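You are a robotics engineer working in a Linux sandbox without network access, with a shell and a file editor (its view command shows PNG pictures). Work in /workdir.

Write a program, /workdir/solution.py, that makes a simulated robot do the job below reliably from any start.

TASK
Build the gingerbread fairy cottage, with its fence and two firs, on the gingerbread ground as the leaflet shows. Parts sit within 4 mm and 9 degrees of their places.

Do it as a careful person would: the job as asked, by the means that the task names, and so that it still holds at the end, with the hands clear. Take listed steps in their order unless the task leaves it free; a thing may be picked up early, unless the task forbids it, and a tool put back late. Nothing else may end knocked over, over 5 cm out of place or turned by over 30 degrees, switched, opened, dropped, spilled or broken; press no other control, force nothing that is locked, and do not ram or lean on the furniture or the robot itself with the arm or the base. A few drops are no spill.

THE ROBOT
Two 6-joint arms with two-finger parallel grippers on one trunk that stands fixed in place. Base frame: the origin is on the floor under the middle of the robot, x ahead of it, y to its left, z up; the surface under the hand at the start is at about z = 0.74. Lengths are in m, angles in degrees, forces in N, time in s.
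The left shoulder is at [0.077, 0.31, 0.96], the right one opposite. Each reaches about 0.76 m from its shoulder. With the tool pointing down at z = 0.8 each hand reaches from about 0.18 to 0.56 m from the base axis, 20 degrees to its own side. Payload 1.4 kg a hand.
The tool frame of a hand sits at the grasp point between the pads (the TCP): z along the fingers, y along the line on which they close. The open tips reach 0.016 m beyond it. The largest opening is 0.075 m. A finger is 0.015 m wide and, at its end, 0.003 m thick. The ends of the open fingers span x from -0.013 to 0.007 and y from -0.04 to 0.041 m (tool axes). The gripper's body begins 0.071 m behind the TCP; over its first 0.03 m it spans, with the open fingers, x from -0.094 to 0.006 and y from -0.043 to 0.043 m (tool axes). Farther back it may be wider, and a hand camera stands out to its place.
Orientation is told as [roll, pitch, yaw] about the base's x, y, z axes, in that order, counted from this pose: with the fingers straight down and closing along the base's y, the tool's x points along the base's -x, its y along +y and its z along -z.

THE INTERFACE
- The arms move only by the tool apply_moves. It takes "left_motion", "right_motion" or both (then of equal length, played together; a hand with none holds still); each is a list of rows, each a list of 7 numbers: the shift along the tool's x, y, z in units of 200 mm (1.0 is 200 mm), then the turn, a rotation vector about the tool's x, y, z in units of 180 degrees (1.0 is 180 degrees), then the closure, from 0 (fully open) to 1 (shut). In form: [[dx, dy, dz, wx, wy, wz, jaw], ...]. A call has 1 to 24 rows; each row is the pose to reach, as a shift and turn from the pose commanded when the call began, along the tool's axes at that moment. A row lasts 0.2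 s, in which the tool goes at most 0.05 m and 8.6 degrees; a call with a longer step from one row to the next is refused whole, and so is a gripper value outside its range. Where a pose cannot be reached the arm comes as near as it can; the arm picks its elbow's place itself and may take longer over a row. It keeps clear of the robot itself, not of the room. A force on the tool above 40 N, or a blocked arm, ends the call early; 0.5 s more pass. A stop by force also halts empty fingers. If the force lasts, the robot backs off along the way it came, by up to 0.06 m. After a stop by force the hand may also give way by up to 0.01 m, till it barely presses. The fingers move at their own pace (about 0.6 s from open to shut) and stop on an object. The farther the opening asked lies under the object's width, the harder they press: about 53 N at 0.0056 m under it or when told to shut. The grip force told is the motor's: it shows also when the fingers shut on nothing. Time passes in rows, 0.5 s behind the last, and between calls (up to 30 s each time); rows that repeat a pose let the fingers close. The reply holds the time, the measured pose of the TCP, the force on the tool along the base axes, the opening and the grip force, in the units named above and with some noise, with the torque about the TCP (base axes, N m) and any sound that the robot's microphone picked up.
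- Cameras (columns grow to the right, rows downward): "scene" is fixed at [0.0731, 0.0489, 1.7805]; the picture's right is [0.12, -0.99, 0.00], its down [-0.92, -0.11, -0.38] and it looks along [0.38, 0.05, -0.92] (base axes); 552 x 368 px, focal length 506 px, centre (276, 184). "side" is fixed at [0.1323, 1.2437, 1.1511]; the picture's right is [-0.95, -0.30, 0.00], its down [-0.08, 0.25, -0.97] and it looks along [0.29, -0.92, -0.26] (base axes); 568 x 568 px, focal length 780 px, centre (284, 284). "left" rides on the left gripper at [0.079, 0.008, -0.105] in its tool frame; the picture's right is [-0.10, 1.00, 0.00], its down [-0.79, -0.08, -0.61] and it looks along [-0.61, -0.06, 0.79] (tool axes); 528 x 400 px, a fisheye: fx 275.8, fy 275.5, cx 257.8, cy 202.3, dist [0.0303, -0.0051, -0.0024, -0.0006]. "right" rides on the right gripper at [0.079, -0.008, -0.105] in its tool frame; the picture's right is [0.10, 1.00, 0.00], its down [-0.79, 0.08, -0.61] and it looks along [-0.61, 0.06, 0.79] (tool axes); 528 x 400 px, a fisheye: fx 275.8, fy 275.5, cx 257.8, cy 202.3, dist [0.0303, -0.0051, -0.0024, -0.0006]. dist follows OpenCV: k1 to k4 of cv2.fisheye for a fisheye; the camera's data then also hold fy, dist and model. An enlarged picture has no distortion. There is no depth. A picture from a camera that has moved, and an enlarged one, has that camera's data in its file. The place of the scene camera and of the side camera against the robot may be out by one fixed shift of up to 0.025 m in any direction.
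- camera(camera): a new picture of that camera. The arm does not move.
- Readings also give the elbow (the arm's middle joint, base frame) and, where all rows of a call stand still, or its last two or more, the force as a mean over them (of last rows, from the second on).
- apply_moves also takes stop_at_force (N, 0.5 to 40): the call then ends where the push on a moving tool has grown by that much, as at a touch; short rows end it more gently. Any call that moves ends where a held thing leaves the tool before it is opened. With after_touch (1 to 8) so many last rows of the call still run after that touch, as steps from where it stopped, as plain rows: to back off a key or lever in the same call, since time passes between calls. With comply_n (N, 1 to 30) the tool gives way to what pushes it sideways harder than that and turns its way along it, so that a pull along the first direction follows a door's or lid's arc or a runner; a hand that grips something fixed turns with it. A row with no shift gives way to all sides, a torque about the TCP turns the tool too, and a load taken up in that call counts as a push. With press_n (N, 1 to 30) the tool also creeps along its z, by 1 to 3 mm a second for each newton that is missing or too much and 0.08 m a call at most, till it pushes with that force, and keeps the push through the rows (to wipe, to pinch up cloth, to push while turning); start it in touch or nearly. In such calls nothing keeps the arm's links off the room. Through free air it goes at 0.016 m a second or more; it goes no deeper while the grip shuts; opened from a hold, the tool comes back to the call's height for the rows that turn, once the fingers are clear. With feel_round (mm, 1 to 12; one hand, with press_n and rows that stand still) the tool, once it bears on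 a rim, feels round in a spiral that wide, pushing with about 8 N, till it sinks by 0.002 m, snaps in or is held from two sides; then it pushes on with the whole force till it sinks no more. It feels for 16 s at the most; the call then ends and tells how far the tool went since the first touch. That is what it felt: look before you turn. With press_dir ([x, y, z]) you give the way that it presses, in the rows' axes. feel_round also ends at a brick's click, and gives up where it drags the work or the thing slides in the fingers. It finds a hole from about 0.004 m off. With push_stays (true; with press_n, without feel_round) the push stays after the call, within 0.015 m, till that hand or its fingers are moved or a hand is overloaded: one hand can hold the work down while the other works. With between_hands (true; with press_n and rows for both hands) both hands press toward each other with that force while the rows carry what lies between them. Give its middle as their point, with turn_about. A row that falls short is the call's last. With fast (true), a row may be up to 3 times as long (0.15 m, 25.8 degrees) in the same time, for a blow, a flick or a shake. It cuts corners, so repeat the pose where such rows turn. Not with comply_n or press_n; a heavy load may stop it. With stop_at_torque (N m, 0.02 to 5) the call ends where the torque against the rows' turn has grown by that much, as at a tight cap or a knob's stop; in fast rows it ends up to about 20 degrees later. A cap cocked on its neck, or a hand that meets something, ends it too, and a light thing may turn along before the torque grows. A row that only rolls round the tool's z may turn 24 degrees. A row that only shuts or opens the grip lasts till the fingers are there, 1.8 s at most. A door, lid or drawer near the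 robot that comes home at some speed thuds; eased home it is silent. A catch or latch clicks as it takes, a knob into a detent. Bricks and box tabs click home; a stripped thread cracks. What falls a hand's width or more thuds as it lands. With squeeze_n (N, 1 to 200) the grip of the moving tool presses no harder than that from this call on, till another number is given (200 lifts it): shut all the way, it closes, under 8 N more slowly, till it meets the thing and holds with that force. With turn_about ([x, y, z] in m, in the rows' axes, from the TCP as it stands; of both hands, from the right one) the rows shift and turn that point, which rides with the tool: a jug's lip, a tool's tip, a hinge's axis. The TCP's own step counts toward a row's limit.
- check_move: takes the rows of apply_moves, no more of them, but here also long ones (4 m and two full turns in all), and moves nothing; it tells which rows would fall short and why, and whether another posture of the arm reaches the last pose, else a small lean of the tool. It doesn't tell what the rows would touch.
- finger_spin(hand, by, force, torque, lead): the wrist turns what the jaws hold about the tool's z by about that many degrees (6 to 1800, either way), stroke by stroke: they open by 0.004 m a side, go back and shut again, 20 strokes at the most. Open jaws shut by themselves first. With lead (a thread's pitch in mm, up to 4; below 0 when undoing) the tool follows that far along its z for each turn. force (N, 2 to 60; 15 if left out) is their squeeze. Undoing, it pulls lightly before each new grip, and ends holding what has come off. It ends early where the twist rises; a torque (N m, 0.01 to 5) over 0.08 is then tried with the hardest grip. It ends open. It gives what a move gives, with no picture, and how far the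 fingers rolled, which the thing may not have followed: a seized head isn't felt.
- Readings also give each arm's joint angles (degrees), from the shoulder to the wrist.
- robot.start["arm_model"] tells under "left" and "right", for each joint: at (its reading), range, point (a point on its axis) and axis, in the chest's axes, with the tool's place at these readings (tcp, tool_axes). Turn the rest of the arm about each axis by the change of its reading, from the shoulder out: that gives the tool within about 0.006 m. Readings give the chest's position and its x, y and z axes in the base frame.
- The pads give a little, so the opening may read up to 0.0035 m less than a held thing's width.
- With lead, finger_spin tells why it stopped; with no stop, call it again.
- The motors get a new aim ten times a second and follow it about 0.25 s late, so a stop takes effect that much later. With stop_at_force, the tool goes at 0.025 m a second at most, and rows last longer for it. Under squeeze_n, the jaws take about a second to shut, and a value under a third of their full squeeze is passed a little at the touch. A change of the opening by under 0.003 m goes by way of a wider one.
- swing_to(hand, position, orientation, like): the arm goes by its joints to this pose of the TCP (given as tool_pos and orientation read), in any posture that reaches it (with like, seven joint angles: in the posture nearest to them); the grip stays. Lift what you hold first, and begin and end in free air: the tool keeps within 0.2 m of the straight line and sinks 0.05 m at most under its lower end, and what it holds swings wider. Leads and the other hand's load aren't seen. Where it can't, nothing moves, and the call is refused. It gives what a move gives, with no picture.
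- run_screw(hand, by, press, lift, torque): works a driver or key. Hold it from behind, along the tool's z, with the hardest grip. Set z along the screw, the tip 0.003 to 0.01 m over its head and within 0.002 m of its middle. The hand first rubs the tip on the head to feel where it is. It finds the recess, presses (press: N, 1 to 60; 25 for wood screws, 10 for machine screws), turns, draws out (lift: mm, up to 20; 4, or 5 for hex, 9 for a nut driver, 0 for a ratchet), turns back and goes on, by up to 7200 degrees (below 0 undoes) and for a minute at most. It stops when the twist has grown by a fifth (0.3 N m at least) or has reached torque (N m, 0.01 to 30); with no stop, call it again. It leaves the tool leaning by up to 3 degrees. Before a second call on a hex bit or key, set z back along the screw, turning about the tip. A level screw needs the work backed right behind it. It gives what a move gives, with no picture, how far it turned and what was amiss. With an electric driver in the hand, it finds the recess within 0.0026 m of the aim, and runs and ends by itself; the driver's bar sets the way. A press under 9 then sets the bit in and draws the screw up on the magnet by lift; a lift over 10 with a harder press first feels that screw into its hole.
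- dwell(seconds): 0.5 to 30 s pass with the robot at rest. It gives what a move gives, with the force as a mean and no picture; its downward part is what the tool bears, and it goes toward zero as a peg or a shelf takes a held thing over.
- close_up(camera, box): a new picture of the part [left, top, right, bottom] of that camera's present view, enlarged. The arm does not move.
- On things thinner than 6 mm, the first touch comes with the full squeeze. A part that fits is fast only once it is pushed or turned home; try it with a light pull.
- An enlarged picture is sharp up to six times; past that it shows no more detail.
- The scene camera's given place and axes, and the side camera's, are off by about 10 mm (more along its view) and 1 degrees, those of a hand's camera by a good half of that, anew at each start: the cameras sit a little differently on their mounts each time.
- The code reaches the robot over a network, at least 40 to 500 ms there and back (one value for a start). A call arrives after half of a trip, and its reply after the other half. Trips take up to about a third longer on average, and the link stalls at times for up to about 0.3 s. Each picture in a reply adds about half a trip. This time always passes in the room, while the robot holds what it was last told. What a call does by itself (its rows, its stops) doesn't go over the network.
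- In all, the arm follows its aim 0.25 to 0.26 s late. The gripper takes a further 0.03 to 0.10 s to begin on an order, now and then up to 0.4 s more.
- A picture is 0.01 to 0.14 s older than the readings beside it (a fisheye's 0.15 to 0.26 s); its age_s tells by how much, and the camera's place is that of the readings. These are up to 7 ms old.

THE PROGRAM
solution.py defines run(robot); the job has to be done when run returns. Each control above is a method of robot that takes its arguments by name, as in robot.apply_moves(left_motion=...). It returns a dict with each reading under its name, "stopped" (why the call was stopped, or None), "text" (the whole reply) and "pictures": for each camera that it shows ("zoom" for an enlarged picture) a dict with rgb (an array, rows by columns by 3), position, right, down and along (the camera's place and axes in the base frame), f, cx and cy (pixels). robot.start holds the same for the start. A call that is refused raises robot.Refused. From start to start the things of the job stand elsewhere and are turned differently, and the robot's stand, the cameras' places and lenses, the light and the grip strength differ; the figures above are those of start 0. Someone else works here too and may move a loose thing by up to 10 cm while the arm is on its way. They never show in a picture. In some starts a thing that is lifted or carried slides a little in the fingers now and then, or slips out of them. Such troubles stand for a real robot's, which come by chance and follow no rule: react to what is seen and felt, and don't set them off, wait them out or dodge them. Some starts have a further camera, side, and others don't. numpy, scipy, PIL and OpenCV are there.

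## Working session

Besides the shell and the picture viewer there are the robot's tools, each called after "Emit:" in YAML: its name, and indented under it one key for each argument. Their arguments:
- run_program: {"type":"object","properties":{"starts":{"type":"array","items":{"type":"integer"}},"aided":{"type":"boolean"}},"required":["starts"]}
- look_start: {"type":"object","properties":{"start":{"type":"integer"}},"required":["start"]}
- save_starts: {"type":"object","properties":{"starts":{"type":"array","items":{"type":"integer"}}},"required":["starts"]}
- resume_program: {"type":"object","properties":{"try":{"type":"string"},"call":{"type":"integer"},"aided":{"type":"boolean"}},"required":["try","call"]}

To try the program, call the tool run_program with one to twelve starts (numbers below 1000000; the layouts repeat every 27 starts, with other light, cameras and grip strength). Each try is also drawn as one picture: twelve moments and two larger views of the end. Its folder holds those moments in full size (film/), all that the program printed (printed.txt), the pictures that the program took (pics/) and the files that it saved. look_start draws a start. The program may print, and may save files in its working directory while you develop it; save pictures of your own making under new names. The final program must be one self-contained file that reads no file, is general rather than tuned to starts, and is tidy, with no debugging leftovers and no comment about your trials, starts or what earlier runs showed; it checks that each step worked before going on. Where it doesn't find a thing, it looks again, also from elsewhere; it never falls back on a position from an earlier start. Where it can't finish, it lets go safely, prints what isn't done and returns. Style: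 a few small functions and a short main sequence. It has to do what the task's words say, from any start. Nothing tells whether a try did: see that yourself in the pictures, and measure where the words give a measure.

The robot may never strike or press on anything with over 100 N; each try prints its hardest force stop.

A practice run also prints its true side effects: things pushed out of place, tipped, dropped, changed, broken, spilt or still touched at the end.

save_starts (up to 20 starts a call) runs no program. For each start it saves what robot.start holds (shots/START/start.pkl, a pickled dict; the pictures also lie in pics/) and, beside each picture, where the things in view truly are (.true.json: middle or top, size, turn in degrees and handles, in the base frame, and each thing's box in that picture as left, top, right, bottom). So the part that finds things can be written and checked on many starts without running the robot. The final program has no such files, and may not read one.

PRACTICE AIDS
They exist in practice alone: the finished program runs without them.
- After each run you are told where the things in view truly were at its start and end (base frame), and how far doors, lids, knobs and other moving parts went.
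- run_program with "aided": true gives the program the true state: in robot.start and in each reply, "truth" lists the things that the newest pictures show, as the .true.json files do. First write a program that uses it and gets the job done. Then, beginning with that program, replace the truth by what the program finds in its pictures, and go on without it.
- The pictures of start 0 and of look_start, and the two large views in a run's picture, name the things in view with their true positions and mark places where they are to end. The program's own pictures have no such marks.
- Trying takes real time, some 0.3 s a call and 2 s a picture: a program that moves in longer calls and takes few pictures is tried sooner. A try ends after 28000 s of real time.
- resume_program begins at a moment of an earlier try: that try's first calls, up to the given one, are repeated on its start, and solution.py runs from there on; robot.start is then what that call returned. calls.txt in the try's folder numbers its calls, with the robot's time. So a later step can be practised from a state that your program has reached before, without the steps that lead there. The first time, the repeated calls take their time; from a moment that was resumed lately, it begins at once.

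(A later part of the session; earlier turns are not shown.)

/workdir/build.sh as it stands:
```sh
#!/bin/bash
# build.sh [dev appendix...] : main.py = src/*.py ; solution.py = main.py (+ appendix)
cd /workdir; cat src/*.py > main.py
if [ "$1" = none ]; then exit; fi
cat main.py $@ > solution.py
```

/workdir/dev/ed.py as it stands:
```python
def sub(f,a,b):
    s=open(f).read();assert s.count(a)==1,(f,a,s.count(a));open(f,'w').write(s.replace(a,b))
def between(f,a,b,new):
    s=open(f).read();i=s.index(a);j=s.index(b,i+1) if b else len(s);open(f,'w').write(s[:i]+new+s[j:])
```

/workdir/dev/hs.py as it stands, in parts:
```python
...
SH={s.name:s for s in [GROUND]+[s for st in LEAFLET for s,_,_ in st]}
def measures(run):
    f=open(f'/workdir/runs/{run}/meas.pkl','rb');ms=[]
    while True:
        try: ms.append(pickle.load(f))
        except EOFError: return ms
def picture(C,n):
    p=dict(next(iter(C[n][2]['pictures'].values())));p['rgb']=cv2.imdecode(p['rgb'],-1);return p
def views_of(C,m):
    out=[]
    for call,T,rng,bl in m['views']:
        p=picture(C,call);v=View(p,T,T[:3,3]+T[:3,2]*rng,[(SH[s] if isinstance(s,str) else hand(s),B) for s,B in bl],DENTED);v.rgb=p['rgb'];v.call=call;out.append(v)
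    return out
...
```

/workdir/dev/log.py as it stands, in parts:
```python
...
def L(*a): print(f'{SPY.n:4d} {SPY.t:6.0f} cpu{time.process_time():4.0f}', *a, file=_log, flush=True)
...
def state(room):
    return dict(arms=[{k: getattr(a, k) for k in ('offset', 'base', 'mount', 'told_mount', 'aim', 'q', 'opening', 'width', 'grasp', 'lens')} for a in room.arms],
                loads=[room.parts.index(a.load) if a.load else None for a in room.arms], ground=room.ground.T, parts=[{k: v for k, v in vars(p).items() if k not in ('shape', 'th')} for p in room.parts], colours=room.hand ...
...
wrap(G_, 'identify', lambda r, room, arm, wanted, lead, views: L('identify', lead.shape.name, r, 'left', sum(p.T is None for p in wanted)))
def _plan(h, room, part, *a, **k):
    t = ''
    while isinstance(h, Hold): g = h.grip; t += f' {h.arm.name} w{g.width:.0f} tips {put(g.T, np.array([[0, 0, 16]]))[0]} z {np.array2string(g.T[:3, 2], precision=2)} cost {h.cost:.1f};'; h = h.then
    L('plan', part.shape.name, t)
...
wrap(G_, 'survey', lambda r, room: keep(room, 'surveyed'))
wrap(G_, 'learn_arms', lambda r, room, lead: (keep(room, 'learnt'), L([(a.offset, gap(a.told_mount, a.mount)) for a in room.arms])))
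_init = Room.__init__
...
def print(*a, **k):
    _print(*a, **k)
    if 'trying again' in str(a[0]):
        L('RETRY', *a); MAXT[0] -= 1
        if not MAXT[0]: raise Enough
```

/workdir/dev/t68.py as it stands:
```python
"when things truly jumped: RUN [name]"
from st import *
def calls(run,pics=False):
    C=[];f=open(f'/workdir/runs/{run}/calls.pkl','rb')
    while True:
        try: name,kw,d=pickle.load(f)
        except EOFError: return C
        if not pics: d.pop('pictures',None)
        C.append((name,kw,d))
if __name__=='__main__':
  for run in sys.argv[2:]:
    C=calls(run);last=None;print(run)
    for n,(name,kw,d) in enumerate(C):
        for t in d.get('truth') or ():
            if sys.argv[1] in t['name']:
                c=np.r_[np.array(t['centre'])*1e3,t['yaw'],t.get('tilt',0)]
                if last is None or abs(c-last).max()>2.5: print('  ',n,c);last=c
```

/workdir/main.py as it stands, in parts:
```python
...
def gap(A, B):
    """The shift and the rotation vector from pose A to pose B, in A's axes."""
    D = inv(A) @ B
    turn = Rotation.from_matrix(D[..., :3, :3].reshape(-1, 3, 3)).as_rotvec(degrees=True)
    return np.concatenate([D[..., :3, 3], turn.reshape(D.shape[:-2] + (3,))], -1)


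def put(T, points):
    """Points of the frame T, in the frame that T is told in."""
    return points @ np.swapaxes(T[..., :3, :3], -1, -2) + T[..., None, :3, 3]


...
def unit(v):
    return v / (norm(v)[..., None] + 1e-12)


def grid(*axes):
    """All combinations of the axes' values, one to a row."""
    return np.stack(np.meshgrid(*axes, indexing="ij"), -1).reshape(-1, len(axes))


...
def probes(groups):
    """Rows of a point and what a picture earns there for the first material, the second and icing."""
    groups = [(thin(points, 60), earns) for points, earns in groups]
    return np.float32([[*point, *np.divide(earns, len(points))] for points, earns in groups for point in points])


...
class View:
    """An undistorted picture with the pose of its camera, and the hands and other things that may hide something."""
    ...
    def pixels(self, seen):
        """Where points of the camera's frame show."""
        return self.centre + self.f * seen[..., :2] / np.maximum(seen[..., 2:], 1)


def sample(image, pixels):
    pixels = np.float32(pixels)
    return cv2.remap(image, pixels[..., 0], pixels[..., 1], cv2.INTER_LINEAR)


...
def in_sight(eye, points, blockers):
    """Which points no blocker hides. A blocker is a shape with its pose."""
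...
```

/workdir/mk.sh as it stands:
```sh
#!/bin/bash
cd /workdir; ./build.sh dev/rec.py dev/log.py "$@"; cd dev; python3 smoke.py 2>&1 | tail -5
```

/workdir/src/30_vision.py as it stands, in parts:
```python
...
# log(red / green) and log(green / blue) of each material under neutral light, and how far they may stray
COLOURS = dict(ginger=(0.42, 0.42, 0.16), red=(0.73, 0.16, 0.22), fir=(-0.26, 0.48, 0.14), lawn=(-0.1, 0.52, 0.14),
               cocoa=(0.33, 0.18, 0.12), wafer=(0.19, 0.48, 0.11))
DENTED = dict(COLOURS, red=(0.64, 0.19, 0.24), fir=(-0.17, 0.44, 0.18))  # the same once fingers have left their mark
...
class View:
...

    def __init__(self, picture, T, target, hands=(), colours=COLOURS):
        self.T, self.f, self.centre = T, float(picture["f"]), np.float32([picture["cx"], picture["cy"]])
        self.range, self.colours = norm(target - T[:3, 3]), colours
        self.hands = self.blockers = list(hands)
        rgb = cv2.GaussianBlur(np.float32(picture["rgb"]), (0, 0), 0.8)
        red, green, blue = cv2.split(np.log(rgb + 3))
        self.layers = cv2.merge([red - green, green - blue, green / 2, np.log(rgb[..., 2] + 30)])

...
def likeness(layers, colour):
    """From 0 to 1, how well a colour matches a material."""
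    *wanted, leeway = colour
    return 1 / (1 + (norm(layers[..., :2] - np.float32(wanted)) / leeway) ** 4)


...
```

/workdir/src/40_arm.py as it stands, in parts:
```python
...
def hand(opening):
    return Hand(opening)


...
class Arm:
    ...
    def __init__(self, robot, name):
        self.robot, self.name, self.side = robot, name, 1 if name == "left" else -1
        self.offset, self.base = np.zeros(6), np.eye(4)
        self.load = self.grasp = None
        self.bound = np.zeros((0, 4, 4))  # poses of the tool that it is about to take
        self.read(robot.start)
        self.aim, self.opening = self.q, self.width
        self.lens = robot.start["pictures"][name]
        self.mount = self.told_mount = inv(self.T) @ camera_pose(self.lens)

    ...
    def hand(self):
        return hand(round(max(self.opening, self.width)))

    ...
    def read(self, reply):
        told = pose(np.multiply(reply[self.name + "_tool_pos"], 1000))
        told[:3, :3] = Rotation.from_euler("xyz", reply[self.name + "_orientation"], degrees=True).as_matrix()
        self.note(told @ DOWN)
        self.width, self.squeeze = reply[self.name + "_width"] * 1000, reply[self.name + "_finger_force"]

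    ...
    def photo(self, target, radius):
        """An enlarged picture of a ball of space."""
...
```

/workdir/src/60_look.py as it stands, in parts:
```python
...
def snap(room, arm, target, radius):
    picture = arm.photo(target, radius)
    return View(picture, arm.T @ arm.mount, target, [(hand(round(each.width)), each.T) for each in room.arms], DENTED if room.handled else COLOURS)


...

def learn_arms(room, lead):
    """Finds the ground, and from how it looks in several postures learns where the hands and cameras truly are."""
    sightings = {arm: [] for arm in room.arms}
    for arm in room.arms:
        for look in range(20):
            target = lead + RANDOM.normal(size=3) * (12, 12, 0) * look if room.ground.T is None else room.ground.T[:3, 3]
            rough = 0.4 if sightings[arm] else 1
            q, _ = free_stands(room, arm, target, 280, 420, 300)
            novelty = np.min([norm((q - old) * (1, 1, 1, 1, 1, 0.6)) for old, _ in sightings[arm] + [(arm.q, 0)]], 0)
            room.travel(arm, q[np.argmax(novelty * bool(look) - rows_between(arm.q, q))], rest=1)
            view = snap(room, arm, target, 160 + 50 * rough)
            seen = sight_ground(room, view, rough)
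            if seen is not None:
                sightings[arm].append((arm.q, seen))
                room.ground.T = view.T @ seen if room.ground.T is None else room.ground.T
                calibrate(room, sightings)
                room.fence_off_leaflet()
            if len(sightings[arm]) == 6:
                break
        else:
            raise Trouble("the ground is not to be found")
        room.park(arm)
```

View /workdir/v/f37.png

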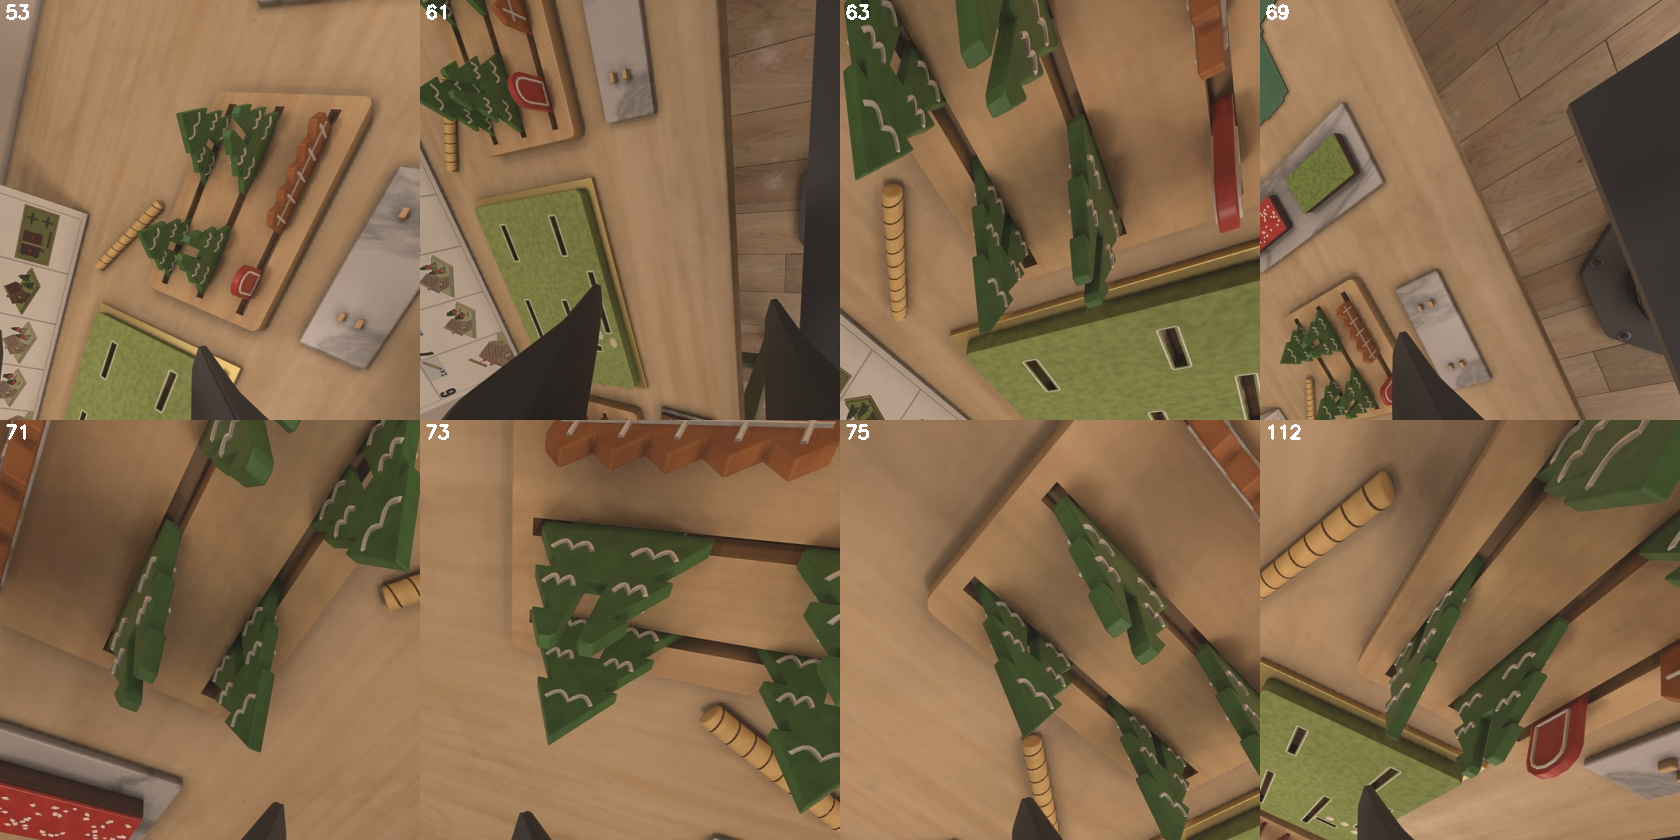

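```bash
cd /workdir/dev && cat > t76.py <<'EOF'
"material colours as seen: RUN..."
from hs import *
def colour_of(v,shape,T):
    pr=shape.probes[shape.probes[:,3]>0.0][:,:3].copy()
    seen=inv(v.T)@T
    if seen[:3,2]@seen[:3,3]>0: pr[:,2]*=-1
    P=put(T,pr);free=in_sight(v.T[:3,3],P,v.hands)
    px=v.pixels(put(seen,pr));ok=free&np.all((px>3)&(px<np.array(v.layers.shape[1::-1])-4),1)
    if ok.sum()<15 or abs(unit(seen[:3,3])@seen[:3,2])<.3: return None
    return np.median(sample(v.layers,px[ok][None])[0],0)[:3]
for run in sys.argv[1:]:
    C=calls(run,True);out=collections.defaultdict(list)
    for m in measures(run):
        if not m['ok']: continue
        for v in views_of(C,m):
            for n,T in zip(m['names'],m['after']):
                c=colour_of(v,SH[n],T)
                if c is not None: out[C[v.call][1]['camera'],SH[n].prisms[0].colour].append(c)
    print(run)
    for k in sorted(out): print('   ',k,len(out[k]),np.median(out[k],0).round(2).tolist(),'sd',np.std(out[k],0).round(2).tolist(),COLOURS[k[1]])
EOF
python - <<'EOF'
from hs import *
C=calls('029_start37',True)
for n in (53,61,63,73,75,112,11,15,29,33):
    if 'camera' not in C[n][1]: continue
    p=picture(C,n);v=View(p,np.eye(4),np.array([0,0,300.]));L=v.layers.reshape(-1,4)
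    g=L[(L[:,0]<0.15)&(L[:,1]>0.3)]
    dark=g[g[:,2]<np.log(95)/2];light=g[g[:,2]>np.log(110)/2]
    wood=L[(L[:,0]>0.15)&(L[:,2]>np.log(110)/2)]
    print(n,C[n][1]['camera'],'dark',len(dark),np.median(dark,0).round(2).tolist(),np.std(dark,0).round(2).tolist(),'light',len(light),np.median(light,0).round(2).tolist(),'wood',np.median(wood,0).round(2).tolist())
EOF
python t76.py 029_start40 029_start31 029_start35 029_start27 026_start8
```

```text
53 right dark 15055 [-0.09000000357627869, 0.5299999713897705, 2.1500000953674316, 4.25] [0.10000000149011612, 0.07000000029802322, 0.07000000029802322, 0.09000000357627869] light 15181 [0.0, 0.5699999928474426, 2.440000057220459, 4.630000114440918] wood [0.23999999463558197, 0.3100000023841858, 2.450000047683716, 4.829999923706055]
61 right dark 12614 [-0.07999999821186066, 0.5400000214576721, 2.0999999046325684, 4.179999828338623] [0.10999999940395355, 0.09000000357627869, 0.07999999821186066, 0.09000000357627869] light 20831 [0.009999999776482582, 0.5699999928474426, 2.4000000953674316, 4.559999942779541] wood [0.23999999463558197, 0.30000001192092896, 2.4100000858306885, 4.769999980926514]
63 right dark 53944 [-0.10000000149011612, 0.5400000214576721, 2.140000104904175, 4.230000019073486] [0.10000000149011612, 0.05999999865889549, 0.07000000029802322, 0.07999999821186066] light 41091 [0.0, 0.5699999928474426, 2.4200000762939453, 4.579999923706055] wood [0.25999999046325684, 0.3400000035762787, 2.4000000953674316, 4.730000019073486]
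73 right dark 51927 [-0.15000000596046448, 0.5699999928474426, 2.140000104904175, 4.21999979019165] [0.05999999865889549, 0.05000000074505806, 0.05999999865889549, 0.07000000029802322] light 197 [0.12999999523162842, 0.3700000047683716, 2.380000114440918, 4.670000076293945] wood [0.25, 0.3199999928474426, 2.430000066757202, 4.800000190734863]
75 right dark 33915 [-0.10999999940395355, 0.5099999904632568, 2.1600000858306885, 4.269999980926514] [0.09000000357627869, 0.05000000074505806, 0.07000000029802322, 0.07999999821186066] light 585 [0.0, 0.550000011920929, 2.4200000762939453, 4.610000133514404] wood [0.25, 0.3100000023841858, 2.430000066757202, 4.789999961853027]
112 right dark 40216 [-0.05999999865889549, 0.47999998927116394, 2.1600000858306885, 4.289999961853027] [0.09000000357627869, 0.05999999865889549, 0.07000000029802322, 0.07999999821186066] light 23558 [0.009999999776482582, 0.5699999928474426, 2.440000057220459, 4.630000114440918] wood [0.23999999463558197, 0.3100000023841858, 2.440000057220459, 4.809999942779541]
11 left dark 5028 [0.029999999329447746, 0.41999998688697815, 2.1700000762939453, 4.329999923706055] [0.07000000029802322, 0.07999999821186066, 0.10999999940395355, 0.12999999523162842] light 76373 [-0.05999999865889549, 0.5299999713897705, 2.440000057220459, 4.650000095367432] wood [0.17000000178813934, 0.2800000011920929, 2.440000057220459, 4.840000152587891]
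029_start40
    ('left', 'cocoa') 16 [0.3799999952316284, 0.2199999988079071, 2.0899999141693115] sd [0.009999999776482582, 0.009999999776482582, 0.05000000074505806] (0.33, 0.18, 0.12)
    ('left', 'fir') 11 [-0.23999999463558197, 0.5099999904632568, 2.140000104904175] sd [0.019999999552965164, 0.019999999552965164, 0.05000000074505806] (-0.26, 0.48, 0.14)
    ('left', 'ginger') 29 [0.44999998807907104, 0.44999998807907104, 2.1500000953674316] sd [0.07999999821186066, 0.07000000029802322, 0.03999999910593033] (0.42, 0.42, 0.16)
    ('left', 'lawn') 63 [-0.05000000074505806, 0.5299999713897705, 2.390000104904175] sd [0.019999999552965164, 0.009999999776482582, 0.07999999821186066] (-0.1, 0.52, 0.14)
    ('left', 'red') 5 [0.7699999809265137, 0.2199999988079071, 2.0] sd [0.25999999046325684, 0.019999999552965164, 0.029999999329447746] (0.73, 0.16, 0.22)
    ('left', 'wafer') 5 [0.23000000417232513, 0.4099999964237213, 2.3299999237060547] sd [0.019999999552965164, 0.009999999776482582, 0.07999999821186066] (0.19, 0.48, 0.11)
    ('right', 'cocoa') 6 [0.3100000023841858, 0.15000000596046448, 2.1600000858306885] sd [0.05000000074505806, 0.009999999776482582, 0.03999999910593033] (0.33, 0.18, 0.12)
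    ('right', 'fir') 33 [-0.23000000417232513, 0.4699999988079071, 2.1500000953674316] sd [0.03999999910593033, 0.019999999552965164, 0.05000000074505806] (-0.26, 0.48, 0.14)
    ('right', 'ginger') 9 [0.38999998569488525, 0.3400000035762787, 2.0199999809265137] sd [0.019999999552965164, 0.03999999910593033, 0.10000000149011612] (0.42, 0.42, 0.16)
    ('right', 'lawn') 52 [-0.07999999821186066, 0.49000000953674316, 2.380000114440918] sd [0.019999999552965164, 0.009999999776482582, 0.05999999865889549] (-0.1, 0.52, 0.14)
    ('right', 'red') 2 [0.6399999856948853, 0.23000000417232513, 2.0299999713897705] sd [0.0, 0.0, 0.0] (0.73, 0.16, 0.22)
    ('right', 'wafer') 13 [0.20000000298023224, 0.3700000047683716, 2.4100000858306885] sd [0.0, 0.009999999776482582, 0.05999999865889549] (0.19, 0.48, 0.11)
029_start31
    ('left', 'cocoa') 16 [0.3700000047683716, 0.20000000298023224, 2.049999952316284] sd [0.009999999776482582, 0.009999999776482582, 0.029999999329447746] (0.33, 0.18, 0.12)
    ('left', 'ginger') 34 [0.4300000071525574, 0.4300000071525574, 2.0999999046325684] sd [0.05000000074505806, 0.029999999329447746, 0.05999999865889549] (0.42, 0.42, 0.16)
    ('left', 'lawn') 63 [-0.07000000029802322, 0.5199999809265137, 2.380000114440918] sd [0.009999999776482582, 0.009999999776482582, 0.05000000074505806] (-0.1, 0.52, 0.14)
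    ('left', 'red') 5 [0.3400000035762787, 0.17000000178813934, 1.9700000286102295] sd [0.33000001311302185, 0.15000000596046448, 0.14000000059604645] (0.73, 0.16, 0.22)
    ('left', 'wafer') 47 [0.20999999344348907, 0.38999998569488525, 2.4000000953674316] sd [0.019999999552965164, 0.029999999329447746, 0.07999999821186066] (0.19, 0.48, 0.11)
    ('right', 'cocoa') 6 [0.30000001192092896, 0.14000000059604645, 2.140000104904175] sd [0.019999999552965164, 0.009999999776482582, 0.029999999329447746] (0.33, 0.18, 0.12)
    ('right', 'ginger') 6 [0.3799999952316284, 0.30000001192092896, 2.140000104904175] sd [0.029999999329447746, 0.029999999329447746, 0.05999999865889549] (0.42, 0.42, 0.16)
    ('right', 'lawn') 23 [-0.10000000149011612, 0.46000000834465027, 2.4100000858306885] sd [0.0, 0.0, 0.03999999910593033] (-0.1, 0.52, 0.14)
    ('right', 'wafer') 3 [0.1899999976158142, 0.38999998569488525, 2.430000066757202] sd [0.019999999552965164, 0.05000000074505806, 0.019999999552965164] (0.19, 0.48, 0.11)
029_start35
    ('left', 'cocoa') 14 [0.3700000047683716, 0.20999999344348907, 2.1500000953674316] sd [0.009999999776482582, 0.009999999776482582, 0.03999999910593033] (0.33, 0.18, 0.12)
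    ('left', 'ginger') 27 [0.4300000071525574, 0.44999998807907104, 2.240000009536743] sd [0.03999999910593033, 0.029999999329447746, 0.03999999910593033] (0.42, 0.42, 0.16)
    ('left', 'lawn') 44 [-0.05000000074505806, 0.5299999713897705, 2.490000009536743] sd [0.009999999776482582, 0.009999999776482582, 0.05000000074505806] (-0.1, 0.52, 0.14)
    ('left', 'red') 7 [0.699999988079071, 0.2199999988079071, 2.069999933242798] sd [0.25, 0.05000000074505806, 0.05999999865889549] (0.73, 0.16, 0.22)
    ('left', 'wafer') 5 [0.23000000417232513, 0.4300000071525574, 2.4000000953674316] sd [0.009999999776482582, 0.029999999329447746, 0.019999999552965164] (0.19, 0.48, 0.11)
    ('right', 'cocoa') 7 [0.3700000047683716, 0.23000000417232513, 2.0399999618530273] sd [0.009999999776482582, 0.019999999552965164, 0.019999999552965164] (0.33, 0.18, 0.12)
    ('right', 'ginger') 16 [0.4000000059604645, 0.4099999964237213, 2.0999999046325684] sd [0.029999999329447746, 0.029999999329447746, 0.09000000357627869] (0.42, 0.42, 0.16)
    ('right', 'lawn') 27 [-0.07000000029802322, 0.5400000214576721, 2.3499999046325684] sd [0.019999999552965164, 0.009999999776482582, 0.03999999910593033] (-0.1, 0.52, 0.14)
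    ('right', 'red') 9 [0.7400000095367432, 0.23000000417232513, 1.9700000286102295] sd [0.029999999329447746, 0.029999999329447746, 0.05000000074505806] (0.73, 0.16, 0.22)
    ('right', 'wafer') 19 [0.2199999988079071, 0.4300000071525574, 2.309999942779541] sd [0.009999999776482582, 0.029999999329447746, 0.05000000074505806] (0.19, 0.48, 0.11)
029_start27
    ('left', 'ginger') 26 [0.41999998688697815, 0.4399999976158142, 2.2300000190734863] sd [0.029999999329447746, 0.029999999329447746, 0.05999999865889549] (0.42, 0.42, 0.16)
    ('left', 'lawn') 62 [-0.07000000029802322, 0.5199999809265137, 2.4600000381469727] sd [0.05999999865889549, 0.009999999776482582, 0.05999999865889549] (-0.1, 0.52, 0.14)
    ('left', 'red') 14 [0.4300000071525574, 0.18000000715255737, 2.180000066757202] sd [0.20999999344348907, 0.07999999821186066, 0.12999999523162842] (0.73, 0.16, 0.22)
    ('right', 'ginger') 16 [0.36000001430511475, 0.3400000035762787, 2.009999990463257] sd [0.019999999552965164, 0.029999999329447746, 0.03999999910593033] (0.42, 0.42, 0.16)
    ('right', 'lawn') 51 [-0.10000000149011612, 0.49000000953674316, 2.3499999046325684] sd [0.009999999776482582, 0.009999999776482582, 0.03999999910593033] (-0.1, 0.52, 0.14)
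    ('right', 'red') 10 [0.4699999988079071, 0.14000000059604645, 2.0999999046325684] sd [0.05999999865889549, 0.03999999910593033, 0.03999999910593033] (0.73, 0.16, 0.22)
026_start8
    ('left', 'cocoa') 10 [0.3799999952316284, 0.25, 2.0299999713897705] sd [0.009999999776482582, 0.009999999776482582, 0.03999999910593033] (0.33, 0.18, 0.12)
    ('left', 'fir') 18 [-0.23000000417232513, 0.5199999809265137, 2.069999933242798] sd [0.019999999552965164, 0.019999999552965164, 0.03999999910593033] (-0.26, 0.48, 0.14)
    ('left', 'ginger') 20 [0.4399999976158142, 0.49000000953674316, 2.0899999141693115] sd [0.03999999910593033, 0.03999999910593033, 0.03999999910593033] (0.42, 0.42, 0.16)
    ('left', 'lawn') 57 [-0.05999999865889549, 0.5799999833106995, 2.3499999046325684] sd [0.009999999776482582, 0.009999999776482582, 0.05000000074505806] (-0.1, 0.52, 0.14)
    ('left', 'red') 4 [0.5799999833106995, 0.2199999988079071, 1.9900000095367432] sd [0.25999999046325684, 0.019999999552965164, 0.09000000357627869] (0.73, 0.16, 0.22)
    ('left', 'wafer') 29 [0.23000000417232513, 0.4699999988079071, 2.2899999618530273] sd [0.009999999776482582, 0.019999999552965164, 0.07999999821186066] (0.19, 0.48, 0.11)
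    ('right', 'cocoa') 8 [0.3400000035762787, 0.20999999344348907, 2.0399999618530273] sd [0.03999999910593033, 0.019999999552965164, 0.03999999910593033] (0.33, 0.18, 0.12)
    ('right', 'fir') 32 [-0.23000000417232513, 0.47999998927116394, 2.119999885559082] sd [0.03999999910593033, 0.029999999329447746, 0.05999999865889549] (-0.26, 0.48, 0.14)
    ('right', 'ginger') 11 [0.4000000059604645, 0.3700000047683716, 2.0299999713897705] sd [0.05000000074505806, 0.05999999865889549, 0.05999999865889549] (0.42, 0.42, 0.16)
    ('right', 'lawn') 57 [-0.07999999821186066, 0.5400000214576721, 2.369999885559082] sd [0.0, 0.009999999776482582, 0.05000000074505806] (-0.1, 0.52, 0.14)
    ('right', 'red') 2 [0.4399999976158142, 0.20999999344348907, 2.1700000762939453] sd [0.03999999910593033, 0.0, 0.019999999552965164] (0.73, 0.16, 0.22)
    ('right', 'wafer') 18 [0.20999999344348907, 0.4300000071525574, 2.259999990463257] sd [0.009999999776482582, 0.019999999552965164, 0.07000000029802322] (0.19, 0.48, 0.11)
```

```bash
cd /workdir && cat > dev/e1.py <<'EOF'
exec(open('dev/ed.py').read())
f='src/30_vision.py'
sub(f,'fir=(-0.26, 0.48, 0.14), lawn=(-0.1, 0.52, 0.14)','fir=(-0.25, 0.49, 0.14), lawn=(-0.07, 0.52, 0.14)')
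sub(f,'wafer=(0.19, 0.48, 0.11)','wafer=(0.2, 0.47, 0.11)')
sub(f,'hands=(), colours=COLOURS):','hands=(), colours=COLOURS, cast=(0, 0)):')
sub(f,'cv2.merge([red - green, green - blue, green / 2,','cv2.merge([red - green - float(cast[0]), green - blue - float(cast[1]), green / 2,')
f='src/60_look.py'
sub(f,'''    picture = arm.photo(target, radius)
    return View(picture, arm.T @ arm.mount, target, [(hand(round(each.width)), each.T) for each in room.arms], DENTED if room.handled else COLOURS)
''','''    picture, hands = arm.photo(target, radius), [(hand(round(each.width)), each.T) for each in room.arms]
    return View(picture, arm.T @ arm.mount, target, hands, DENTED if room.handled else COLOURS, arm.cast)
''')
sub(f,'def learn_arms(','''def colour_cast(view, seen):
    """How the lawn's colour differs from the usual, in a view that shows the ground at the pose seen."""
    layers = sample(view.layers, view.pixels(put(seen, grid(range(-120, 121, 10), range(-80, 81, 10), (0,))))[None])[0]
    return np.median(layers[likeness(layers, COLOURS["lawn"]) > 0.1, :2], 0) - COLOURS["lawn"][:2]


def learn_arms(''')
sub(f,'''                sightings[arm].append((arm.q, seen))
''','''                sightings[arm].append((arm.q, seen))
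                arm.cast += colour_cast(view, seen)
''')
sub(f,'learns where the hands and cameras truly are."""','learns where the hands and cameras truly are, and how they see."""')
sub('src/40_arm.py','self.offset, self.base = np.zeros(6), np.eye(4)','self.offset, self.base, self.cast = np.zeros(6), np.eye(4), np.zeros(2)')
sub('dev/log.py',"('offset', 'base', 'mount',","('offset', 'cast', 'base', 'mount',")
sub('dev/log.py',"L([(a.offset, gap(a.told_mount, a.mount)) for a in room.arms])","L([a.cast.round(2).tolist() for a in room.arms], [(a.offset, gap(a.told_mount, a.mount)) for a in room.arms])")
sub('dev/log.py',"def _plan(h, room, part, *a, **k):\n","def _plan(h, room, part, *a, **k):\n    if room is not ROOM: return\n")
EOF
python dev/e1.py; ./build.sh none; ./lg 029_start31 "STATE drawn" 200 | grep -v "^ *[0-9]* [0-9]* plan.*  *$" | head -130 | cut -c1-190
```

```text
 259 712 STATE drawn
 261 747 measure True [261] doorway gable [0.75] moved [-2.6 -0.6 -1.5 -4.9 0.2 -0.2]
 261 747 plan doorway gable left w31 tips [62.5 62.5 -4.9] z [0 -0.81 -0.59] cost 1.4;
 263 753 measure True [261, 263] doorway gable [0.77 0.74] moved [0.2 0.6 -0.7 0.3 -0.2 0.2]
 266 760 stroke passed 1.9 sq 37.7/0 tool [0.8 0 1.7 0.1 -0.1 0.1] F [0.5, 0.0, 0.5]
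 267 763 stroke passed -3.2 sq 37.7/0 tool [-3.7 -1.9 -1.3 0.3 -0.9 0.1] F [-0.6, -0.8, 0.4]
 268 766 clasp 31 -> 30.4 5.5
 273 777 measure True [272, 273] doorway gable [0.6 0.68] moved [2.2 4.7 -2.3 4.8 -0.3 0.3] ground [0.89 0.62] moved [-1.6 0.9 0 0.1 -0.2 0.2]
 275 784 stroke passed 5.3 sq 30.4/5 load [0.3 -5.6 1.1 -0.3 0 0.3] F [-0.2, 1.1, 0.6]
 276 786 start_in True [2.2 8.7 0.3 0 -0.1 -2.1] F [-0.1, -0.4, -0.2]
 277 788 push_home True [1.4 0.6 -1.2 0.3 0.1 -0.2] F [0.2, 0.4, 2.6]
 279 788 measure True [278, 279] doorway gable [0.42 0.67] moved [0.3 0.5 0.9 -0.8 0.2 -0.2] ground [0.86 0.6] moved [-0.6 -0.1 -0.5 0 0 0.]
 279 788 seated doorway gable True [2.4 1.2 -0.3 -0.5 0.2 -0.1]
 279 788 seated doorway gable True [2.4 1.2 -0.3 -0.5 0.2 -0.1]
 282 795 let_go left 36
 284 795 measure True [283, 284] doorway gable [0.5 0.75] moved [-3 0.1 0.3 0.5 -0.2 0.1] ground [0.84 0.64] moved [0.9 0.1 0.3 0 0 -0.]
 284 795 seated doorway gable True [-1.4 1 0.1 0.1 0.1 -0.1]
 284 795 TRUE door[-1 1 0.]t0
 284 795 STATE built doorway gable
 286 802 measure True [286] window gable [0.84] moved [1.8 -0.3 -6.7 -4.1 0.1 -0.1]
 286 802 plan window gable left w31 tips [-62.5 61.5 4.8] z [0 -0.89 0.45] cost 1.2;
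 289 813 measure True [286, 289] window gable [0.86 0.87] moved [1.6 -0.4 1.1 -0.2 0 0.1]
 292 820 stroke passed 1.8 sq 36.3/0 tool [1 -0.2 1.5 -0.1 0 -0.3] F [0.1, 0.3, 1.6]
 293 823 stroke passed -1.2 sq 36.3/0 tool [-1 -0.9 -0.9 0.1 -0.4 0.1] F [-1.1, 0.6, 0.1]
 294 826 clasp 31 -> 30.0 5.9
 299 837 measure True [298, 299] window gable [0.42 0.76] moved [-2.6 1.3 0.1 -0.2 -0.4 -0.5] ground [0.68 0.7] moved [0 -0.5 0.6 0 0.1 -0.]
 301 844 stroke passed 6.1 sq 30.4/6 load [-1.5 -6.4 -0.8 0.2 0 -0.3] F [-1.2, 1.2, 1.0]
 302 845 start_in True [-1.2 8.4 -0.7 0.3 0.1 2.2] F [-1.7, 0.7, 0.1]
 303 848 push_home True [-1.4 0.5 1.3 -0.2 -0.1 0.2] F [0.8, -0.7, 2.2]
 305 848 measure True [304, 305] window gable [0.38 0.68] moved [0.1 0 -0.1 0.4 -0.2 -0.1] ground [0.74 0.74] moved [-1.1 0.2 -0.3 0 0 0.1]
 305 848 seated window gable True [-2.6 1 0.3 0.1 -0.5 -0.1]
 305 848 seated window gable True [-2.6 1 0.3 0.1 -0.5 -0.1]
 308 855 let_go left 36
 310 855 measure True [309, 310] window gable [0.41 0.8] moved [2.9 0.3 0.1 -0.5 -0.1 0.1] ground [0.72 0.69] moved [0.8 0.2 0.3 0 0 -0.1]
 310 855 seated window gable True [1.2 0.9 0.1 -0.4 -0.5 0.1]
 310 855 TRUE door[-1 1 0.]t0 wind[-1 1 0.]t0
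 310 855 STATE built window gable
 314 865 measure True [314, 312] doorway gable [0.79 0.77] moved [0.2 -0.6 -0.4 0.2 0 0.] ground [0.8 0.76] moved [-0.2 0.3 -0.3 0 0 0.1]
 314 865 seated doorway gable True [-1 0.7 -0.2 0.2 0 -0.1]
 314 865 seated doorway gable True [-1 0.7 -0.2 0.2 0 -0.1]
 314 865 STATE checked doorway gable
 318 877 measure True [318, 316] window gable [0.87 0.78] moved [-0.4 0 0.8 0 0 0.1] ground [0.72 0.78] moved [0.2 0.4 0.1 0.1 0.1 -0.2]
 318 877 seated window gable True [1.2 0.7 0.4 -0.3 -0.3 0.1]
 318 877 seated window gable True [1.2 0.7 0.4 -0.3 -0.3 0.1]
 318 877 STATE checked window gable
 320 883 measure True [320] wall [0.7] moved [1.2 -0.6 0.8 -0.1 0.2 0.6]
 320 883 plan wall left w7 tips [-0.8 43.3 0.] z [0.28 -0.96 0.] cost 6.6;
 323 894 measure True [320, 323] wall [0.69 0.75] moved [-0.4 -0.4 -0.1 0.2 -0.1 -0.]
 326 901 stroke passed 1.3 sq 19.6/0 tool [1.1 0.8 1.3 0.2 0.1 0.] F [-0.6, -0.8, 0.2]
 327 904 clasp 7 -> 5.6 7.9
 332 916 measure True [331, 332] wall [0.74 0.54] moved [0.6 1.9 -0.4 0.2 0.2 -0.1] ground [0.76 0.8] moved [0.6 -1.2 0.3 -0.1 0 0.]
 334 923 stroke passed 4.1 sq 5.6/7 load [-0.3 -4.1 0.6 0 0.2 -0.2] F [-0.6, -0.4, -0.2]
 334 923 start_in True [-0.3 75.9 0.5 0 0.2 -0.2] F [-0.6, -0.4, -0.2]
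 340 938 push_home True [0.1 0.5 -0.3 -0.1 -0.1 0.2] F [0.1, -0.4, 3.6]
 342 938 measure False [341, 342] wall [0.24 0.08] moved [0 0 0 0 0 0.] ground [0.77 0.76] moved [0 0 0 0 0 0.]
 344 946 measure False [344, 341, 342] wall [0.22 0.33 0.24] moved [0 0 0 0 0 0.] ground [0.72 0.79 0.76] moved [0 0 0 0 0 0.]
 346 954 measure False [346, 344, 341, 342] wall [0.35 0.24 0.34 0.28] moved [0 0 0 0 0 0.] ground [0.77 0.72 0.77 0.76] moved [0 0 0 0 0 0.]
 346 954 seated wall True [-0.2 0.4 -0.2 -0.1 -0.1 0.1]
 350 964 let_go left 28
 352 964 measure True [351, 352] wall [0.54 0.45] moved [0.4 -0.2 1 0.2 0 0.] ground [0.77 0.74] moved [-0.1 -0.3 -0.1 0 -0.1 -0.]
 352 964 seated wall True [0.4 0.3 0.9 0.2 0 0.1]
 352 964 TRUE door[-1 0 0.]t0 wind[-1 1 0.]t0 wall[1 0 0.]t0
 352 964 STATE built wall
 356 974 measure True [356, 354] doorway gable [0.68 0.74] moved [-1.3 -0.1 -0.9 0.1 -0.1 0.1] ground [0.83 0.79] moved [-0.8 1.6 -0.7 0 0.1 0.1]
 356 974 seated doorway gable True [-1.7 1.2 0.4 0.3 -0.1 0.2]
 356 974 seated doorway gable True [-1.7 1.2 0.4 0.3 -0.1 0.2]
 356 974 STATE checked doorway gable
 360 986 measure True [360, 358] window gable [0.85 0.7] moved [0.2 0.3 -0.6 0.1 0.4 -0.3] ground [0.75 0.82] moved [0.1 -1 0.9 0 -0.2 0.2]
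 360 986 seated window gable True [1 0.2 0.9 -0.2 -0.1 0.]
 360 986 seated window gable True [1 0.2 0.9 -0.2 -0.1 0.]
 360 986 STATE checked window gable
 362 991 measure True [362] wall [0.81] moved [-1.8 2 4 0.1 -0.2 0.1]
 362 991 plan wall left w7 tips [0.8 43.3 0.] z [-0.28 -0.96 0.] cost 6.6;
 366 1004 measure True [362, 366] wall [0.82 0.74] moved [0.5 -0.5 -0.6 -0.3 0.1 -0.]
 369 1011 stroke passed 2.6 sq 18.8/0 tool [1.4 1.6 2.6 -0.2 -0.2 -0.1] F [-3.5, -0.6, 0.3]
 370 1014 stroke passed 0.3 sq 18.8/0 tool [-0.6 -1.6 0.3 0.3 0.3 0.] F [-1.0, -0.2, 2.0]
 371 1018 clasp 7 -> 5.7 7.3
 376 1029 measure True [375, 376] wall [0.74 0.43] moved [-1.7 1.5 0.5 -1.2 0.4 0.2] ground [0.64 0.71] moved [0.7 -0.7 -0.2 0 0.1 -0.4]
 378 1036 stroke passed 5.1 sq 5.7/7 load [1.6 -5.1 0.7 -0.1 0 0.5] F [-2.0, 0.6, -0.9]
 378 1036 start_in True [1.6 74.9 0.7 -0.1 0 0.5] F [-2.0, 0.6, -0.9]
 385 1053 push_home True [-1.9 0.3 0.3 -0.2 0.1 -0.4] F [-0.9, 0.2, 2.9]
 387 1053 measure False [386, 387] wall [0.26 0.34] moved [0 0 0 0 0 -0.] ground [0.57 0.67] moved [0 0 0 0 0 -0.]
 389 1060 measure False [389, 386, 387] wall [0.35 0.34 0.22] moved [0 0 0 0 0 -0.] ground [0.58 0.58 0.67] moved [0 0 0 0 0 -0.]
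 391 1069 measure False [391, 389, 386, 387] wall [0.32 0.35 0.34 0.35] moved [0 0 0 0 0 -0.] ground [0.68 0.58 0.58 0.67] moved [0 0 0 0 0 -0.]
 391 1069 seated wall True [-1.3 0.3 -0.1 -0.1 0 -0.4]
 395 1079 let_go left 28
 397 1079 measure True [396, 397] wall [0.5 0.37] moved [0.4 -0.5 -0.8 0.7 -0.3 0.7] ground [0.69 0.72] moved [0 -0.2 0.2 0 0 -0.]
 397 1079 seated wall True [-1.1 -0.5 -0.9 0.6 -0.3 0.3]
 397 1079 TRUE door[0 1 0.]t0 wind[1 1 0.]t0 wall[0 0 0.]t0 wall[1 3 0.]t1
 397 1079 STATE built wall
 399 1086 measure True [399] fence [0.82] moved [-3.3 0.2 0.6 1 0.5 -1.]
 399 1086 plan fence right w7 tips [1.1 25.6 0.] z [0.14 -0.99 0.] cost 4.9;
 402 1094 measure True [399, 402] fence [0.82 0.58] moved [1.8 0.4 1.5 -1.1 -0.3 0.2]
 405 1101 stroke passed 1.2 sq 19.0/0 tool [0.5 -1 1.2 0.1 0 -0.2] F [-0.9, 0.2, 0.7]
 406 1104 clasp 7 -> 6.1 7.7
 411 1116 measure True [410, 411] fence [0.54 0.55] moved [0.4 1.3 -0.4 -0.1 -0.1 0.3] ground [0.77 0.64] moved [1.5 1.1 -0.6 0.1 0 -0.]
 413 1123 stroke passed 3.9 sq 6.1/8 load [-0.8 -3.8 -1.4 0.3 0.2 -0.3] F [-0.8, -1.4, -1.1]
 414 1124 start_in True [-1.8 8.1 -0.4 0 0.1 2.8] F [-1.9, -2.3, 0.6]
 415 1127 push_home True [-0.5 0.6 -0.9 0.1 -0.1 0.4] F [-0.4, 0.1, 1.4]
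 417 1127 measure True [416, 417] fence [0.48 0.47] moved [-0.1 0.1 -0.1 0.4 -0.3 0.1] ground [0.71 0.51] moved [-0.5 -1 -0.1 0 0 0.]
 417 1127 seated fence True [-1 1.2 0.5 0.4 -0.3 0.6]
 417 1127 seated fence True [-1 1.2 0.5 0.4 -0.3 0.6]
 421 1136 let_go right 50
 423 1136 measure True [422, 423] fence [0.58 0.62] moved [-1.1 0.4 1.1 -0.5 0 -0.4] ground [0.73 0.64] moved [0.8 1.1 0.6 0 0 -0.]
 423 1136 seated fence True [-1.3 0.9 0.5 0 -0.3 0.2]
 423 1136 TRUE door[0 1 0.]t0 wind[1 1 0.]t0 fenc[0 1 0.]t0 wall[0 0 0.]t0 wall[1 3 0.]t1
 423 1136 STATE built fence
 425 1142 measure True [425] door [0.87] moved [-4.2 -0.7 -2.8 0.3 -0.1 0.3]
 425 1142 plan door right w7 tips [0.9 25.4 0.] z [-0.64 -0.77 0.] cost 7.8;
 428 1152 measure True [425, 428] door [0.86 0.63] moved [-0.1 -0.7 -1.9 0.5 1.4 -0.3]
 431 1160 stroke passed 1.0 sq 19.6/0 tool [0 0.1 1 -0.1 0.2 -0.2] F [-0.6, -0.1, 0.8]
 432 1164 clasp 7 -> 6.7 7.5
 437 1175 measure True [436, 437] door [0.41 0.42] moved [-0.6 1.7 1.7 0.4 2.2 0.5] ground [0.82 0.53] moved [0.1 1.7 0.2 -0.1 -0.1 0.4]
 439 1181 stroke passed 4.8 sq 6.7/7 load [0.7 -4.8 -1.8 0.3 -0.2 0.1] F [-0.1, -1.7, 0.2]
 440 1183 start_in True [0.3 8.2 -0.4 -0.1 -0.2 -3.6] F [0.4, 0.0, 0.6]
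 443 1191 push_home False [-1.3 6.9 5.8 -1.1 0.1 -0.7] F [1.2, 1.7, 1.2]
 446 1193 measure True [445, 446] door [0.64 0.51] moved [-0.1 5.9 -0.3 -0.8 1.8 -0.7] ground [0.83 0.59] moved [-0.5 -0.5 0.2 0 0 -0.1]
 448 1200 stroke passed 0.8 sq 6.7/7 load [0.1 -0.8 1.2 -0.5 0.3 0.] F [-0.2, -1.8, 2.1]
 449 1201 start_in False [-0.7 12.3 1.3 -0.4 -0.2 -3.6] F [0.1, 0.1, 1.1]
 452 1203 measure True [451, 452] door [0.65 0.4] moved [-0.6 -0.5 -0.8 0.3 -3 1.2] ground [0.82 0.59] moved [-0.7 -1 -0.2 0 0 -0.]
 454 1210 stroke passed 3.4 sq 6.7/8 load [0.2 -3.4 0.2 0.1 -0.2 -0.1] F [0.1, -0.2, 1.0]
 455 1211 start_in True [0.3 8.1 0.6 0.1 -0.2 -3.6] F [0.7, 0.5, 1.3]
 456 1214 push_home True [0 0.6 0.9 0.1 0 -0.3] F [-1.3, -3.4, 0.3]
 458 1214 measure True [457, 458] door [0.55 0.23] moved [0.5 0.7 0.2 -0.4 -1.4 0.5] ground [0.81 0.62] moved [0.8 0.9 -0.3 0 0 0.2]
 458 1214 seated door True [0.7 1.1 1.2 -0.2 -1.7 0.3]
 458 1214 seated door True [0.7 1.1 1.2 -0.2 -1.7 0.3]
 462 1222 let_go right 28
 464 1222 measure True [463, 464] door [0.85 0.62] moved [1.2 0.2 0.3 0.1 -1.2 -0.] ground [0.79 0.6] moved [-0.8 -1.5 0.3 0 0 -0.2]
 464 1222 seated door True [0.7 0.9 0.6 -0.1 -2.7 0.3]
 464 1222 TRUE door[0 1 0.]t0 wind[1 1 0.]t0 door[-1 0 0.]t0 fenc[0 1 0.]t0 wall[1 1 0.]t0 wall[1 2 0.]t0
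```

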